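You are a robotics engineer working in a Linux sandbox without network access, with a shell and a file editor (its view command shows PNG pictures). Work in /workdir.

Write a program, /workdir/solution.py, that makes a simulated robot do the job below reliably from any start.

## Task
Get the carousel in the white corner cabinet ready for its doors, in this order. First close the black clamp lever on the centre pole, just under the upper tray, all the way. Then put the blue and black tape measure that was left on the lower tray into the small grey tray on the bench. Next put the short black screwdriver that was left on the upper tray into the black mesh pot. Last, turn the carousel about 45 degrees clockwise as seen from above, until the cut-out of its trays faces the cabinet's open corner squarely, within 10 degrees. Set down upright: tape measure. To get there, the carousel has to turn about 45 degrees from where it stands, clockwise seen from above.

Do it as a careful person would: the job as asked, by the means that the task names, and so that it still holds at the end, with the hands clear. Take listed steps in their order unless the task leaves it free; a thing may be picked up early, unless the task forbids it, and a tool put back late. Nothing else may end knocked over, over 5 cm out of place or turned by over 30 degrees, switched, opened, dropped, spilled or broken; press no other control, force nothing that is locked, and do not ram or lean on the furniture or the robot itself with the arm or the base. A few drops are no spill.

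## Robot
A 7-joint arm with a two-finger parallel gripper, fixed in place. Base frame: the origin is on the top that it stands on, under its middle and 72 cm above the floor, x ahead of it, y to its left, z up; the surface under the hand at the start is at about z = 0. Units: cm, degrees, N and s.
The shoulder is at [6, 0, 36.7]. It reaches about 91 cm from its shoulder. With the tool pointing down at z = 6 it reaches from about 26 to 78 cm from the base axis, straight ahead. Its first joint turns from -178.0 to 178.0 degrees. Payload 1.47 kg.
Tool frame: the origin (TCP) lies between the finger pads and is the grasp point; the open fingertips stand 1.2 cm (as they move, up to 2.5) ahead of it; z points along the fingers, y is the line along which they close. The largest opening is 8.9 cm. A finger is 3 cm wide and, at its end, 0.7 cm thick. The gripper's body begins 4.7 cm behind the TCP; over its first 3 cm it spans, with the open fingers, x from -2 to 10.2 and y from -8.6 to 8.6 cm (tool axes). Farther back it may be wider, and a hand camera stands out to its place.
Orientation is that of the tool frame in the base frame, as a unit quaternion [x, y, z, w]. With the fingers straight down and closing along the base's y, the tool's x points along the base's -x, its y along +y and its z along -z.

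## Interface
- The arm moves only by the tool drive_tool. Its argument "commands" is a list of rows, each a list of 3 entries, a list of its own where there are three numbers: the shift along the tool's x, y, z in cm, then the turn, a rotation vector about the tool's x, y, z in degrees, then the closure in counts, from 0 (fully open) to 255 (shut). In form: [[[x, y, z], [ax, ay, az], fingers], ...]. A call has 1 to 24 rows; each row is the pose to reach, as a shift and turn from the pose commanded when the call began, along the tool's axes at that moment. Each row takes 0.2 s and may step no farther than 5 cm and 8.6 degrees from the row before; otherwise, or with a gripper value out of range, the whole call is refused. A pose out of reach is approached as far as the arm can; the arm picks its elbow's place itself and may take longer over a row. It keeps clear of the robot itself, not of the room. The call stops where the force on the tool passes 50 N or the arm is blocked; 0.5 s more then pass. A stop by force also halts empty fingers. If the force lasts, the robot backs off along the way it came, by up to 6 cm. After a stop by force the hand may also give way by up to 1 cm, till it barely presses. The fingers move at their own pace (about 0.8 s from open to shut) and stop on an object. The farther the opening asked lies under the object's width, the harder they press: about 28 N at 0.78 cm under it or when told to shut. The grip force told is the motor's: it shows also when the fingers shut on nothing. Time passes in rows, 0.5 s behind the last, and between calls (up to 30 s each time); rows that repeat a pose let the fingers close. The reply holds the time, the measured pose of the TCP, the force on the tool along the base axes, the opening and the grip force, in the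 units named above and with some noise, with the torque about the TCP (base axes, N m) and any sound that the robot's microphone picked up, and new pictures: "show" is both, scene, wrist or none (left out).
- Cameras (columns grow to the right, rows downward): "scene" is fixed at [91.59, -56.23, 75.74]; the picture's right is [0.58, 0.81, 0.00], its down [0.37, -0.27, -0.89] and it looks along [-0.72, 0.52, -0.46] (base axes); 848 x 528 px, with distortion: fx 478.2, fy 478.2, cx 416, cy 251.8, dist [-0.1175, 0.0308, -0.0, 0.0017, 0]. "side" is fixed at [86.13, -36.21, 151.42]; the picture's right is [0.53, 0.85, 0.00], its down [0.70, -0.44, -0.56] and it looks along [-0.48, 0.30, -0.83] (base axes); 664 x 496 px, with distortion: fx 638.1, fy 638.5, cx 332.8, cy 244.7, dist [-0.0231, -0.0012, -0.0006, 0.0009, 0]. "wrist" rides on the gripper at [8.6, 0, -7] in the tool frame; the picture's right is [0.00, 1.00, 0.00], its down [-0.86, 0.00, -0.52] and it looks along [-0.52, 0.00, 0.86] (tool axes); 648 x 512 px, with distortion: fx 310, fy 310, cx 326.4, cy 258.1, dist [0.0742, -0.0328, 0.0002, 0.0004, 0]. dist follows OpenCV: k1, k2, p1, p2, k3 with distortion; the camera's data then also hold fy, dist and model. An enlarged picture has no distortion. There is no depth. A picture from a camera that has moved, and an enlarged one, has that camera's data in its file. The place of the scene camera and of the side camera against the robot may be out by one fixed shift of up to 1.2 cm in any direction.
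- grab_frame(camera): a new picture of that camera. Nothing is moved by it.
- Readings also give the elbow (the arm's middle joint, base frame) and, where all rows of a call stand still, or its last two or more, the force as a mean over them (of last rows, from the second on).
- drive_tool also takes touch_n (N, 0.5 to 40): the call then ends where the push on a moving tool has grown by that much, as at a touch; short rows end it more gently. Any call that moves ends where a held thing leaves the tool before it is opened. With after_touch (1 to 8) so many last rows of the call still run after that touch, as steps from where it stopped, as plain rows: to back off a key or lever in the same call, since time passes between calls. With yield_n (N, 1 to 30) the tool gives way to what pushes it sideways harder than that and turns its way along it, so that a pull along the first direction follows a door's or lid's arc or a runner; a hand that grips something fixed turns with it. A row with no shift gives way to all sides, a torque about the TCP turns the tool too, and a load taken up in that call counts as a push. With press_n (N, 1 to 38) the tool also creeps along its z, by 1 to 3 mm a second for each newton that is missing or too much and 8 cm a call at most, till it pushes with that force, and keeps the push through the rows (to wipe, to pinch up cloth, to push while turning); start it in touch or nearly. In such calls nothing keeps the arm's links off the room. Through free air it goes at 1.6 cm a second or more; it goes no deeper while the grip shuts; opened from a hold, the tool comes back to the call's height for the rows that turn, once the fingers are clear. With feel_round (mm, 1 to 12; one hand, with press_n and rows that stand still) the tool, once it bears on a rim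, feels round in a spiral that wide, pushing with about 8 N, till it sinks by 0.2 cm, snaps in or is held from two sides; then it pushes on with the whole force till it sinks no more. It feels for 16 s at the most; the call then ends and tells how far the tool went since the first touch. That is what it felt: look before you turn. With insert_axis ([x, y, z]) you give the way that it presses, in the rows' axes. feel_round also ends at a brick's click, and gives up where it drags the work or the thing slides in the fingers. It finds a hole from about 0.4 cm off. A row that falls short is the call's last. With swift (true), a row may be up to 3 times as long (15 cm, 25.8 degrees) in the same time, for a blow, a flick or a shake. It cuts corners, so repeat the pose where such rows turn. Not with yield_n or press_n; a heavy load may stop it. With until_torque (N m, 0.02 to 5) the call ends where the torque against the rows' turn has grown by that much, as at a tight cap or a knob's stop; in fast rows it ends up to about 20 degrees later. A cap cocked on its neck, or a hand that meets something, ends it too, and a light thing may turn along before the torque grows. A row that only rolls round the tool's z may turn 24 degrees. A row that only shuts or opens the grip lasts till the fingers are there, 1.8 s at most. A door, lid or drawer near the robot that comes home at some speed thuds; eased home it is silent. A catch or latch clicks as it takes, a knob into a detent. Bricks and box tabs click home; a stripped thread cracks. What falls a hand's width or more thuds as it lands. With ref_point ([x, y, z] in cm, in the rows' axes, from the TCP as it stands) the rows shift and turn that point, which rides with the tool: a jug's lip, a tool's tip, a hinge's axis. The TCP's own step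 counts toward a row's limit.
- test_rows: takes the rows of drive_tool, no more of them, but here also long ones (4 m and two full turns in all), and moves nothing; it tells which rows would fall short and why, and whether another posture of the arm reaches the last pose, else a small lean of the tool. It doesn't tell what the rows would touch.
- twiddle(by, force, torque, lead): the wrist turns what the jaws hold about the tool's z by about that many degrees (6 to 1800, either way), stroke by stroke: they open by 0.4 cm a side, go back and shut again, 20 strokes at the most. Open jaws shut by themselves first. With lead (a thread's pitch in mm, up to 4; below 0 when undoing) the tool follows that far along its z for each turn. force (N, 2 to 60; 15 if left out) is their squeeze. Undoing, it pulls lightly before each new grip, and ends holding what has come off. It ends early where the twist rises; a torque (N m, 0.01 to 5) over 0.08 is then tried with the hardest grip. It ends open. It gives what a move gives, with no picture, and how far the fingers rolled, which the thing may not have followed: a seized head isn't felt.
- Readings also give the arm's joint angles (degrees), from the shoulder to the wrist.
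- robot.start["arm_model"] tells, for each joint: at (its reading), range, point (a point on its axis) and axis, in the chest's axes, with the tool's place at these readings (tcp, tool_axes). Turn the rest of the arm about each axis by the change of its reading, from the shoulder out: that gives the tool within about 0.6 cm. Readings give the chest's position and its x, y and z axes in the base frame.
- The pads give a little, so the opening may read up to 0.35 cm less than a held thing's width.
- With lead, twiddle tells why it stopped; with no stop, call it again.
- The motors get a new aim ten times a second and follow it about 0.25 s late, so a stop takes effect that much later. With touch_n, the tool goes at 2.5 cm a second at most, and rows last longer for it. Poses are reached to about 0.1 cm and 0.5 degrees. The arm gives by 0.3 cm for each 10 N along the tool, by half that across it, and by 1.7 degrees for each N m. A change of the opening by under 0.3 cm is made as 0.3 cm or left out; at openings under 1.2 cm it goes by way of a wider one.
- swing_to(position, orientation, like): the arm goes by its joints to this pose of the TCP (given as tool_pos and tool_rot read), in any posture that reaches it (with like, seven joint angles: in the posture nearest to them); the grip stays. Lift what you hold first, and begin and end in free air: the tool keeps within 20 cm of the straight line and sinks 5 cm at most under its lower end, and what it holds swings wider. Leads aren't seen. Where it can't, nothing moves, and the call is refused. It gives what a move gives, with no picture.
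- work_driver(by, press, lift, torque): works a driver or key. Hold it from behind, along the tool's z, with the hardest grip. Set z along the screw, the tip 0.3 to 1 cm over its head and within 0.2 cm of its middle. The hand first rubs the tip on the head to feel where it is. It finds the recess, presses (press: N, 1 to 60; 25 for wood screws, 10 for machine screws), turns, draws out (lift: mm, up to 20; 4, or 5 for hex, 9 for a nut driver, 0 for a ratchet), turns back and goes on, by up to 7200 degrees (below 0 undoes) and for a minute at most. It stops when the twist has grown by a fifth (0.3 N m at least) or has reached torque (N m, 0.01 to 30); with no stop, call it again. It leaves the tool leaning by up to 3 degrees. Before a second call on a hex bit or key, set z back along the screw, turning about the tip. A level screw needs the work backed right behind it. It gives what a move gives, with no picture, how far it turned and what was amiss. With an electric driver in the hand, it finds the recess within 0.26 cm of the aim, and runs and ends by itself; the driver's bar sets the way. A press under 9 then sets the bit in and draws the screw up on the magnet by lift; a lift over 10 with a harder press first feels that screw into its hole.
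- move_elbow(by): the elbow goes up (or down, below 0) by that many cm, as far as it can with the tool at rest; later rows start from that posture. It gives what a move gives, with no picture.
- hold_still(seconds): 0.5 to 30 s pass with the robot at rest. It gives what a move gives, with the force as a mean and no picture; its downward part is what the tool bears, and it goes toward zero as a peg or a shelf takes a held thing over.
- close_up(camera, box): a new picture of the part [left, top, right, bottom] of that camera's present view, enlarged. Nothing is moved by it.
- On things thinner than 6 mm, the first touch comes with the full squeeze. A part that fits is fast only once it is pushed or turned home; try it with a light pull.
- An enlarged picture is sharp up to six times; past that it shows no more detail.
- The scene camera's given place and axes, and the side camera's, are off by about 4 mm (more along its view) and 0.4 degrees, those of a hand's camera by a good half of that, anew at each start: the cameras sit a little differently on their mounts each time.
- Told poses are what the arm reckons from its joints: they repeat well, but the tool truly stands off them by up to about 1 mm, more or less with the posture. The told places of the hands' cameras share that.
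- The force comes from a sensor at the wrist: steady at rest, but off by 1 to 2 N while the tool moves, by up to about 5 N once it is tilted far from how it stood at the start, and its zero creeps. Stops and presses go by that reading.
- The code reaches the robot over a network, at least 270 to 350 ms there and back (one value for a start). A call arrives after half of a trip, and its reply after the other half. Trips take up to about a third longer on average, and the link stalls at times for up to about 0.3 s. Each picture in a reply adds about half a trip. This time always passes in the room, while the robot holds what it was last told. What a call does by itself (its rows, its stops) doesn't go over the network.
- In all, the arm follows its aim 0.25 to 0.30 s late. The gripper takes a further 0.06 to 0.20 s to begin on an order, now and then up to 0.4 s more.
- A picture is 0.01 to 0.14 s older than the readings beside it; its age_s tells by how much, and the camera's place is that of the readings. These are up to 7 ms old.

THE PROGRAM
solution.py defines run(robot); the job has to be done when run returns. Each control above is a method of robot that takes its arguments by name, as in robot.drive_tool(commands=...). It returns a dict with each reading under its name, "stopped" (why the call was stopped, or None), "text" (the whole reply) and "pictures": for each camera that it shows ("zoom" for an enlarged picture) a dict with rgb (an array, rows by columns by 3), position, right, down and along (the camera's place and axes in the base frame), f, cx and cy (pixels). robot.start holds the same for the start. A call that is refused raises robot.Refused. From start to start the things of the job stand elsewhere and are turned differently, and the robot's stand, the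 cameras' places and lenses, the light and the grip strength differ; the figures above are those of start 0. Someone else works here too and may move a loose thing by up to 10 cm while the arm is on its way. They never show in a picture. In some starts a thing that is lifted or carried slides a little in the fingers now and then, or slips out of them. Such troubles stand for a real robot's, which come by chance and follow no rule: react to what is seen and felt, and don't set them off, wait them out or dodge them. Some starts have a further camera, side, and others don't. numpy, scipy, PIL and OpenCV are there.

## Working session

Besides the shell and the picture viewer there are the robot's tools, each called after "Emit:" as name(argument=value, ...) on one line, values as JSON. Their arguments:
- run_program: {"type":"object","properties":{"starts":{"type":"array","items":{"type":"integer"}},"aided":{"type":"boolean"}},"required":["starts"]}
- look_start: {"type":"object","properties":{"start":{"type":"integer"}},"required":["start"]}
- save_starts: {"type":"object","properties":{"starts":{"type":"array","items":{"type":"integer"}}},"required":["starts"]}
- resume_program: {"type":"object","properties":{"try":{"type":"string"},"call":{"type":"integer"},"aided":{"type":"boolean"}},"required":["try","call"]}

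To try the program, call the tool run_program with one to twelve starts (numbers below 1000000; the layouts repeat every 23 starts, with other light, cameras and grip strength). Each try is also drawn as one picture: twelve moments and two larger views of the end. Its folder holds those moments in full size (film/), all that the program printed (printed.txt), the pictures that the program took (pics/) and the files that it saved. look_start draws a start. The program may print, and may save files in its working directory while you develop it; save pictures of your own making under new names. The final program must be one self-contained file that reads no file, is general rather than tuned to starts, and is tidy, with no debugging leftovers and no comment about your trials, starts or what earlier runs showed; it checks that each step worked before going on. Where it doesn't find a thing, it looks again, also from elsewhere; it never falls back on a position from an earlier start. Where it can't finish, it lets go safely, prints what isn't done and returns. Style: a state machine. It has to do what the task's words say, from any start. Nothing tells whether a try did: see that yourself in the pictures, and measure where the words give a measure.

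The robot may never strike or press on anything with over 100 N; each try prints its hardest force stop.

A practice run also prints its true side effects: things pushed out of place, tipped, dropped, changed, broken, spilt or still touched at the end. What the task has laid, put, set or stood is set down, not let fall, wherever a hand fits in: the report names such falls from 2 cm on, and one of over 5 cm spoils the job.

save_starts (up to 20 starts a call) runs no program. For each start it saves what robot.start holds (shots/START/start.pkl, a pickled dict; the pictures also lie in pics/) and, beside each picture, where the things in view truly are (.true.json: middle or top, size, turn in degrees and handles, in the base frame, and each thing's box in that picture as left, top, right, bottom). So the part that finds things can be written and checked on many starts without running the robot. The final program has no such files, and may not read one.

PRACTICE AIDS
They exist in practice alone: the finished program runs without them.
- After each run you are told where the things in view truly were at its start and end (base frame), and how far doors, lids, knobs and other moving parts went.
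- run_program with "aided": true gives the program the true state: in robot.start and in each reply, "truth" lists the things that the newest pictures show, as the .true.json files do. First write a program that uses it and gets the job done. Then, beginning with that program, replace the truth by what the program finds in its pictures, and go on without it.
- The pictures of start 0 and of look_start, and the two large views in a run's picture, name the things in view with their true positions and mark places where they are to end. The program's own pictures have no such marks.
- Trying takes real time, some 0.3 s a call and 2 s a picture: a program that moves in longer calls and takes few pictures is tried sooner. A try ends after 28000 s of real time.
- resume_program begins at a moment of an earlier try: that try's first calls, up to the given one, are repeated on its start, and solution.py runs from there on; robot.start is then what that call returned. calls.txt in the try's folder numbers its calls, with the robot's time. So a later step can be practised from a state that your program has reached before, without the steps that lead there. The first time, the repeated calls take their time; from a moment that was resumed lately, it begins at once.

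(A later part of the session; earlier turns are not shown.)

```bash
cd /workdir && sed -n 1480,1972p solution.py
```

```text
                    return grasp, first, goals[staged] if staged else None
        raise Setback(f"no way was found to move the {name}")

    def goals(self, name):
        return list((tape_places if name == "tape" else driver_places)(self.room.things[RECEPTACLE[name]]))

    def connected(self, name, grasp, start, goals):
        pose = self.room.things.pop(name)
        search = PathSearch(self.planner, start, goals, grasp.width, carried(name, grasp.tool))
        found = search.connect(40) is not None
        self.room.things[name] = pose
        return found


# ---------------------------------------------------------------- looking

# A place to look from and a point to look at, in the cabinet frame, and the surface that is seen there.
Outlook = namedtuple("Outlook", "eye target level")
OUTLOOKS = [Outlook(np.array(eye), np.array([*target, level + 2]), level) for eye, target, level in (
    ((42, 0, 72), (18, -4), UPPER_TRAY), ((44, -10, 64), (16, -12), UPPER_TRAY), ((40, 12, 60), (4, -14), UPPER_TRAY),
    ((50, 4, 33), (22, -6), LOWER_TRAY), ((52, 12, 27), (16, -10), LOWER_TRAY), ((46, -10, 32), (10, -8), LOWER_TRAY),
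    ((93, 8, 48), (94, 2), 0.0), ((100, 26, 45), (112, 26), 0.0), ((56, 8, 45), (56, 0), 0.0),
    ((70, 36, 45), (66, 44), 0.0), ((92, -14, 45), (78, -22), 0.0))]


class Eyes:
    """Takes pictures and keeps the room up to date with what they show."""

    SURE = {"tape": 0.52, "driver": 0.66, "pot": 0.42, "bin": 0.68}
    BETTER = {"tape": 0.11, "driver": 0.2}
    HOME = {"tape": LOWER_TRAY, "driver": UPPER_TRAY, "pot": 0.0, "bin": 0.0}

    def __init__(self, hand):
        self.hand, self.robot, self.room = hand, hand.robot, hand.planner.room
        self.ribs, self.standpoint, self.seen, self.turn_seen = RibFit(), (None, None), [], False

    def view(self, picture, hide_load=True):
        view = View(picture, self.ribs.mount)
        view.hide(self.hand.balls(hide_load))
        return view

    def look(self, hide_load=True):
        return self.view(self.robot.grab_frame(camera="wrist")["pictures"]["wrist"], hide_load)

    def zoom(self, view, point, radius):
        """An enlarged picture of a ball round a point; the view itself if that is out of it."""
        if not view.shows(point):
            return view
        size = np.array(view.gray.shape[::-1])
        half = np.clip(view.f * radius / view.depth(point) / size[1], 1 / 12, 0.5) * size
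        middle = np.clip(view.project(point), half, size - half)
        box = [int(v) for v in (*(middle - half), *(middle + half))]
        return self.view(self.robot.close_up(camera="wrist", box=box)["pictures"]["zoom"])

    def look_from(self, outlook):
        """A picture from an outlook. One of a tray also tells where the pole is and how the carousel stands."""
        if self.standpoint[0] is not outlook or self.standpoint[1] is not self.hand.reply:
            eyes = outlook.eye + np.array([(0, 0, 0), (2, 4, 0), (0, -4, -2), (-2, 4, -1), (5, 0, -3)])
            self.hand.aim_camera(*(to_base(self.room.cabinet, p) for p in (eyes, outlook.target)))
            self.standpoint = outlook, self.hand.reply
        view = self.look()
        self.seen = [*self.seen[-5:], view]
        self.turn_seen = outlook.level > 0 and self.study_tray(view, outlook.level)
        return view

    def look_at(self, target, rises=(85, 65, 45, 30), sides=range(0, 360, 30), far=35):
        """A picture of a point, from the first rise at which the way is free; if it can be, from a new side."""
        eyes = np.array([target + far * rot(Z, side) @ rot(Y, -rise) @ X for rise in rises for side in sides])
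        free = self.room.distance(np.linspace(eyes, target, 20)[:-4], list(SOLIDS)).min(0) > 1.2
        new = unit(eyes - target) @ unit((self.hand.pose @ self.hand.camera)[:3, 3] - target) < 0.96
        self.hand.aim_camera(np.vstack([eyes[free & new], eyes[free & ~new]]), target)
        return self.look()

    def glance(self, place):
        """A picture from an outlook or of a point; None if the camera cannot get there."""
        try:
            return self.look_from(place) if isinstance(place, Outlook) else self.look_at(place)
        except Slipped:
            raise
        except Setback:
            return None

    def study_tray(self, view, level):
        """Fit the carousel to the ribs of a tray. Returns whether its turn could be measured."""
        room = self.room
        carousel = shifted(room.carousel, rib_shift(view, room.carousel, level) if self.ribs.count < 2 else 0)
        pole = self.ribs.add(view, carousel, level)
        if pole is None:
            return False
        room.cabinet = frame(pole, room.cabinet[:3, :3])
        turn = rib_turn(view, room.cabinet, level)
        room.turn = room.turn if turn is None else turn
        return turn is not None

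    def locate_cabinet(self):
        """Place the cabinet roughly by its edges in all cameras, and then closely by the upper tray's ribs."""
        wrist = self.look()
        fixed = [View(self.robot.grab_frame(camera=camera)["pictures"][camera])
                 for camera in self.robot.start["pictures"] if camera != "wrist"]
        self.ribs = RibFit()
        self.room.cabinet, self.room.turn = guess_cabinet([wrist, *fixed]), TURN_TO_MAKE
        self.study_tray(wrist, UPPER_TRAY)
        self.measure_turn()
        self.look_from(OUTLOOKS[1])
        self.square_up()

    def square_up(self):
        """Turn the cabinet about its pole until its edges lie on those in the hand's latest pictures."""
        for view in self.seen:
            view.pose = view.told @ self.ribs.mount
        x, y, yaw = *self.room.cabinet[:2, 3], bearing(self.room.cabinet[:3, 0])
        turns = span(2.5, 0.1)
        fit = edge_support([EdgeMap(view, 1) for view in self.seen], np.array([(x, y, yaw + t) for t in turns]), 1.0)
        best = turns[fit.argmax()]
        self.room.cabinet, self.room.turn = flat_frame(x, y, yaw + best), self.room.turn - best

    def measure_turn(self):
        for outlook in OUTLOOKS[:6]:
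            self.look_from(outlook)
            if self.turn_seen:
                return self.room.turn
        raise Setback("the carousel's cut-out was not seen")

    def measure_lever(self):
        for outlook in OUTLOOKS[3:6]:
            view = self.look_from(outlook)
            middle = to_base(self.room.carousel, lever_points(LEVER_SPINE[2], LEVER_TRAVEL / 2))
            opening = lever_opening(self.zoom(view, middle, 9), self.room.carousel)
            if opening is not None:
                self.room.lever_opening = opening
                return opening
        raise Setback("the lever was not seen")

    def sightings(self, name, view, levels, near, within):
        """Search a picture for a thing and check the best places in enlarged ones: poses, and how sure they are."""
        for rough in Finder(name, view).search(self.room, levels, near, within)[:2]:
            middle = rough[:3, 3] + 4.5 * Z * (name == "pot")
            finder = Finder(name, self.zoom(view, middle, LOOKS[name].size + 1))
            fits = finder.search(self.room, [self.room.level_under(rough[:3, 3])], rough[:3, 3], 3)
            pose = max(map(finder.refine, [rough, *fits[:2]]), key=finder.score)
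            yield pose, finder.score(pose) - self.SURE[name]

    def spot(self, name, view, levels, near, within):
        """The thing's pose if a picture shows it for sure, else None."""
        for pose, surety in self.sightings(name, view, levels, near, within):
            if surety > 0:
                self.room.things[name] = pose
                return pose
        return None

    def places_to_look(self, name):
        """Where the thing was last, or where the task says it is, and then more places."""
        last, home = self.room.things.get(name), self.HOME[name]
        places = [outlook for outlook in OUTLOOKS if outlook.level == home]
        if last is None:
            return places
        at = to_local(self.room.cabinet, last[:3, 3])
        others = sorted(OUTLOOKS, key=lambda outlook: np.linalg.norm(outlook.target - at))
        if self.room.level_under(last[:3, 3]) == home and np.linalg.norm(places[0].target - at) < 22:
            return [places[0], last[:3, 3], *places[1:], *(outlook for outlook in others if outlook.level < home)]
        return [last[:3, 3], *(outlook for outlook in others if outlook.level <= max(home, at[2]))]

    def find(self, name):
        """Look for a thing. What is doubtful, or not where it belongs, gets a second look from another side."""
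        home, dismissed = self.HOME[name], []
        levels = [level for level in LEVELS if level <= home + 1] if name in self.room.things else [home]
        for view in filter(None, map(self.glance, self.places_to_look(name))):
            doubtful = []
            for pose, surety in self.sightings(name, view, levels, view.eye + 30 * view.pose[:3, 2], 55):
                if surety > 0.05 and self.room.level_under(pose[:3, 3]) == home:
                    self.room.things[name] = pose
                    return pose
                if surety > -0.15 and all(np.linalg.norm(pose[:3, 3] - p) > 4 for p in dismissed + doubtful):
                    doubtful.append(pose[:3, 3])
            for point in doubtful:
                view = self.glance(point)
                if view is not None and self.spot(name, view, levels, point, 10) is not None:
                    return self.room.things[name]
            dismissed += doubtful
        raise Lost(f"the {name} was not found")

    def confirm(self, name):
        """Look at a thing from where the hand is. Returns its pose, or None if it is not seen near its last place."""
        view, last = self.look(), self.room.things[name]
        finder = Finder(name, view)
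        pose = finder.refine(last, (0.5, 0.3, 0.15))
        if alike(pose, last) and finder.score(pose) > self.SURE[name] - 0.05:
            self.room.things[name] = pose
            return pose
        return self.spot(name, view, [self.room.level_under(last[:3, 3])], last[:3, 3], 14)

    def peek(self, name):
        """Confirm a thing that the held one may hide, moving the hand a little to see it."""
        here, last = self.hand.pose, self.room.things[name]
        moves = grid((0, 5, 10), range(0, 360, 45), span(36, 12), span(30, 15))
        poses = np.array([shifted(here @ frame(0 * Z, rot(Y, nod) @ rot(X, tilt)), far * (heading(around) + 0.3 * Z))
                          for far, around, nod, tilt in moves])
        sight = Finder(name, self.look()).shares_in_sight(here @ np.linalg.inv(poses) @ last)
        steep = unit((poses @ self.hand.camera)[:, :3, 3] - last[:3, 3])[:, 2]
        worth = np.minimum(sight, 0.95) + 0.5 * steep - np.abs(moves) @ [0.005, 0, 0.002, 0.002]
        self.hand.drive_to_any(poses[np.argsort(-worth)[:60]])
        return self.confirm(name)

    def changed_grasp(self, name, grasp):
        """The tool's pose on the held thing if that has clearly slid or turned between the pads, else None."""
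        finder, tool = Finder(name, self.look(hide_load=False), blue_weight=1.0), self.hand.pose
        pads, held = tool @ frame(PADS * Z, np.column_stack([Z, X, Y])), tool @ np.linalg.inv(grasp)
        loosest = max(SOLIDS[name](to_base(grasp, PADS * Z)), 0) + 1.8

        def slides(pose, far, step, turn, turn_step):
            poses = moved_in_plane(pose, grid(span(far, step), span(far, step), span(turn, turn_step)), pads)
            return poses[SOLIDS[name](np.linalg.inv(poses)[:, :3] @ pads[:, 3]) < loosest]

        unchanged = finder.scores(slides(held, 0.6, 0.3, 6, 3), 0.2).max()
        poses = slides(held, 3.5, 0.5, 110, 10)
        poses = np.vstack([slides(p, 0.3, 0.15, 6, 3) for p in poses[np.argsort(-finder.scores(poses, 0.3))[:10]]])
        scores = finder.scores(poses, 0.2)
        changed = scores.max() > max(0.5, unchanged + self.BETTER[name])
        return np.linalg.inv(poses[scores.argmax()]) @ tool if changed else None

    def tape_is_in_bin(self):
        """Whether the tape measure stands upright in the grey tray. Its flat sides tell that best."""
        for rises in ((62, 72, 82), (52, 66, 80)):
            middle, flat_side = self.room.things["bin"][:3, 3], bearing(self.room.things["tape"][:3, 1])
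            view = self.look_at(middle + 3 * Z, rises, flat_side + np.array([0, 180, 35, 215, -35, 145]), 28)
            bin_pose = self.spot("bin", view, [0.0], middle, 14)
            pose = None if bin_pose is None else self.spot("tape", view, [0.0], bin_pose[:3, 3], 16)
            upright = pose is not None and pose[2, 2] > 0.9
            if upright and (np.abs(to_local(bin_pose, pose[:3, 3])[:2]) < BIN_HALF - 1).all():
                return True
        return False

    def driver_is_in_pot(self):
        """Whether the screwdriver's handle shows, from above, inside the standing pot."""
        for rises in ((86, 76), (70, 80)):
            view = self.look_at(self.room.things["pot"][:3, 3] + 5 * Z, rises, far=28)
            pot = self.spot("pot", view, [0.0], self.room.things["pot"][:3, 3], 14)
            if pot is not None:
                poses = pot @ leaning_drivers()
                scores = Finder("handle", self.zoom(view, pot[:3, 3] + 5 * Z, 8)).scores(poses, 0.3)
                if scores.max() > 0.34:
                    self.room.things["driver"] = poses[scores.argmax()]
                    return True
        return False


# ---------------------------------------------------------------- the job

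class Job:
    """The state machine. Each state is a method that returns the next state, and is tried again after a setback."""

    TRIES = 8
    WORDS = {"lever": "closing the clamp lever", "tape": "putting the tape measure into the grey tray",
             "driver": "putting the screwdriver into the pot", "turn": "turning the carousel square"}

    def __init__(self, robot):
        self.room = Room()
        self.planner = Planner(Arm(robot.start), self.room)
        self.hand = Hand(robot, self.planner)
        self.eyes = Eyes(self.hand)
        self.strategist = Strategist(self.planner)
        self.to_do, self.visits = list(self.WORDS), Counter()
        self.grasp, self.way_in, self.stages, self.doubted, self.failed_grasps = None, None, None, None, []

    @property
    def step(self):
        return self.to_do[0]

    def run(self):
        state = self.survey
        try:
            while state and self.visits[state.__name__] < self.TRIES:
                self.visits[state.__name__] += 1
                print(f"{self.step}: {state.__name__}")
                try:
                    state = state()
                except Setback as setback:
                    print("  setback:", setback)
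                    if isinstance(setback, Slipped):
                        state = self.recover
                    elif isinstance(setback, Lost) and state == self.pick:
                        state = self.check_placed
        finally:
            if self.to_do:
                self.give_up()
            else:
                print("The job is done.")

    def finish_step(self):
        self.to_do.pop(0)
        self.visits.clear()
        self.failed_grasps.clear()
        return {"tape": self.pick, "driver": self.pick, "turn": self.check_turn}[self.step] if self.to_do else None

    def survey(self):
        self.eyes.locate_cabinet()
        return self.find_things

    def find_things(self):
        for name in ("driver", "pot", "bin", "tape"):
            if name not in self.room.things:
                self.eyes.find(name)
        self.eyes.square_up()
        return self.check_lever

    def check_lever(self):
        return self.finish_step() if self.eyes.measure_lever() < 9 else self.close_lever

    def close_lever(self):
        hand = self.hand
        hand.set_opening(0)
        courses = np.array([lever_course(self.room.carousel, side, pitch)
                            for side in (100, 95, 90, 85, 80, 70, 65, 60, 55) for pitch in range(-24, 5, 4)])
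        room = np.minimum(self.planner.hand_clearance(courses[:, 0], 0),
                          self.planner.hand_clearance(courses, 0, None, ["lever", "hub"]).min(1))
        good = np.nonzero(room > 0.5)[0]
        ways = self.planner.ranked(courses[good], np.minimum(room[good], 1.5), hand.q, 0)
        if not ways:
            raise Setback("the lever is out of reach")
        course = courses[good[ways[hand.go([first for _, first, _ in ways[:2]])][0]]]
        inward = unit((self.room.cabinet[:3, 3] - course[-1, :3, 3]) * [1, 1, 0])
        firmness = min(self.visits["close_lever"] - 1, 3)
        hand.drive([*course[1:], shifted(course[-1], 0.5 * firmness * inward)], step=0.5, touch_n=8 + 7 * firmness)
        self.room.lever_opening = 0.0
        hand.drive([shifted(course[-1], -4 * inward)])
        return self.check_lever

    def pick(self):
        name, hand = self.step, self.hand
        planned = self.eyes.find(name)
        grasp, first, self.stages = self.strategist.transfer(name, hand.q, self.failed_grasps)
        hand.set_opening(self.strategist.gape(grasp))
        hand.go([first])
        shift = self.confirmed(name, planned, self.eyes.confirm(name))[:3, 3] - planned[:3, 3]
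        courses = [pick_course(shifted(planned, share * shift), grasp) for share in (1, 0.5, 0)]
        course = next((c for c in courses if hand.has_room([hand.pose, *c[:4]], 0.05, [name])), courses[-1])
        self.failed_grasps.append(grasp)
        stopped = hand.drive(course[:4], touch_n=7)
        if stopped and hand.short_of(course[3]) > 0.8:
            hand.drive(course[:1])
            raise Setback("the hand met something on its way in")
        hand.set_opening(0)
        if abs(hand.opening - grasp.width) > min(0.7, 0.8 * grasp.width):
            hand.set_opening(self.strategist.gape(grasp))
            hand.drive(course[:1])
            raise Setback(f"the fingers did not close on the {name} as expected")
        self.hold(self.failed_grasps.pop())
        self.way_in = course[:4]
        del self.room.things[name]
        hand.drive(course[-1:], step=0.8)
        return self.check_lifted

    def check_lifted(self):
        tool = self.eyes.changed_grasp(self.step, self.grasp.tool)
        slid = tool is not None and not alike(tool, self.grasp.tool)
        return self.put_back if slid and self.visits["put_back"] < 2 else self.place

    def put_back(self):
        """Lower a thing that has slid far between the fingers to where it was, to take it anew."""
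        hand = self.hand
        hand.drive(self.way_in[-1:], step=0.3, touch_n=3)
        hand.load, self.room.things[self.step] = None, self.way_in[-1] @ np.linalg.inv(self.grasp.tool)
        hand.set_opening(self.strategist.gape(self.grasp))
        hand.drive(self.way_in[:1])
        return self.pick

    def hold(self, grasp):
        self.grasp, self.hand.load = grasp, carried(self.step, grasp.tool)

    def check_hold(self):
        tool = self.eyes.changed_grasp(self.step, self.grasp.tool)
        if tool is not None:
            self.hold(self.grasp._replace(tool=tool))
            raise Setback(f"the {self.step} has slid between the fingers")

    def confirmed(self, name, planned, seen):
        """The pose to work with after a last look. One that shows nothing is overruled by a second finding."""
        if seen is None and self.doubted is not None and alike(self.doubted, planned):
            return planned
        self.doubted = planned if seen is None else None
        if seen is None or not alike(seen, planned):
            raise Setback(f"the {name} is not where it was")
        return seen

    def place(self):
        name, hand, receptacle = self.step, self.hand, RECEPTACLE[self.step]
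        if self.stages:
            goal = self.carry(self.stages, True)
            self.check_hold()
            self.set_down(goal)
            return self.pick
        planned = self.room.things[receptacle] if self.doubted is None else self.eyes.find(receptacle)
        goal = self.carry(self.strategist.goals(name), False)
        hover = hand.pose
        pose = self.confirmed(receptacle, planned, self.eyes.peek(receptacle))
        self.check_hold()
        hand.drive([hover])
        self.set_down(pose @ np.linalg.inv(planned) @ goal)
        return self.check_placed

    def carry(self, goals, staged):
        """Take the held thing to a place above one of the goals. Returns the tool pose that sets it down."""
        ways = self.strategist.places(self.step, goals, self.grasp, self.hand.q, staged)
        if not ways:
            if self.visits["place"] > 2:
                self.stages = self.strategist.stages(self.step, self.hand.pose[:3, 3], self.hand.q)
            raise Setback(f"no way was found to set the {self.step} down")
        return ways[self.hand.go([first for _, first in ways])][0]

    def set_down(self, goal):
        """Lower the held thing until it touches, or hangs as deep in the pot as the fingers allow, and let go."""
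        name, hand = self.step, self.hand
        above = frame([*goal[:2, 3], hand.pose[2, 3]], goal[:3, :3])
        hangs = name == "driver" and not self.stages
        hand.drive([above])
        if not hand.drive([shifted(goal, 1.5 * Z)], step=0.5, touch_n=3.5):
            hand.drive([shifted(goal, -1.0 * Z * (not hangs))], step=0.15, touch_n=2.5)
        if hand.pose[2, 3] - goal[2, 3] > 2.2 and self.visits["place"] < self.TRIES - 3:
            hand.drive([above])
            raise Setback(f"the {name} met something on its way down")
        held, hand.load = hand.opening, None
        self.room.things[name] = hand.pose @ np.linalg.inv(self.grasp.tool)
        hand.set_opening(max(held, self.grasp.width) + RELEASE_GAP[name])
        if hangs:
            self.leave_pot(held)
        hand.drive([backed_off(hand.pose, 1.0 * (name == "tape")), above], step=1.0)

    def leave_pot(self, held):
        """Draw the fingers out, narrowing them if the pot's weight comes along."""
        hand = self.hand
        down = hand.pose
        for narrower in (0.2, 0.8, 1.5):
            rest = hand.weigh()
            hand.drive([shifted(down, 1.5 * Z)], step=0.3)
            if hand.weigh() - rest < 0.7:
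                return
            hand.drive([down], step=0.3, touch_n=3)
            hand.set_opening(held - narrower)

    def recover(self):
        """After a slip: the thing has come down somewhere near the place under the hand."""
        tcp = self.hand.pose[:3, 3]
        self.room.things[self.step] = frame([*tcp[:2], self.room.level_under(tcp) + 2])
        near = np.linalg.norm((self.room.things[RECEPTACLE[self.step]][:3, 3] - tcp)[:2]) < 12
        return self.check_placed if near else self.pick

    def check_placed(self):
        placed = self.eyes.tape_is_in_bin() if self.step == "tape" else self.eyes.driver_is_in_pot()
        return self.finish_step() if placed else self.pick

    def check_turn(self):
        return self.finish_step() if abs(self.eyes.measure_turn()) < 4 else self.turn_carousel

    def turn_carousel(self):
        hand, turn = self.hand, self.room.turn
        courses = np.array([turning_course(self.room.cabinet, turn, -0.7 * np.sign(turn), radius, flip, height)
                            for radius in (29, 32, 22) for flip in (1, -1) for height in (180, 140, 115)])
        hand.set_opening(4.0)
        room = self.planner.hand_clearance(courses[:, [0, 2, -1]], 4.0).min(1)
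        good = np.nonzero(room > 0.5)[0]
        ways = self.planner.ranked(courses[good], -0.5 * (good // 6 + good % 3), hand.q, 4.0)
        if not ways:
            raise Setback("the carousel's rail is out of reach")
        course = courses[good[ways[hand.go([first for _, first, _ in ways[:5]])][0]]]
        if hand.drive(course[1:3], touch_n=6):
            hand.drive(course[:1])
            return self.check_turn
        hand.set_opening(1.3)
        if not hand.drive(course[3:-4], step=0.6, touch_n=25):
            hand.drive(course[-4:-2], step=0.2, touch_n=15)
        self.room.turn = 0.0
        hand.set_opening(4.0)
        hand.drive([backed_off(hand.pose, 6)])
        return self.check_turn

    def give_up(self):
        """Set down what is held, if need be straight under the hand, and tell what is left."""
        hand = self.hand
        try:
            if hand.load is not None:
                self.stages = self.strategist.stages(self.step, hand.pose[:3, 3], hand.q)
                self.set_down(self.carry(self.stages, True))
        except Setback:
            if hand.load is not None:
                hand.load, above = None, hand.pose
                hand.drive([shifted(above, -above[2, 3] * Z)], step=0.5, touch_n=4)
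                hand.set_opening(hand.opening + 1.5)
                hand.drive([above])
        print("Not done:", "; ".join(self.WORDS[step] for step in self.to_do))


def run(robot):
    Job(robot).run()
```

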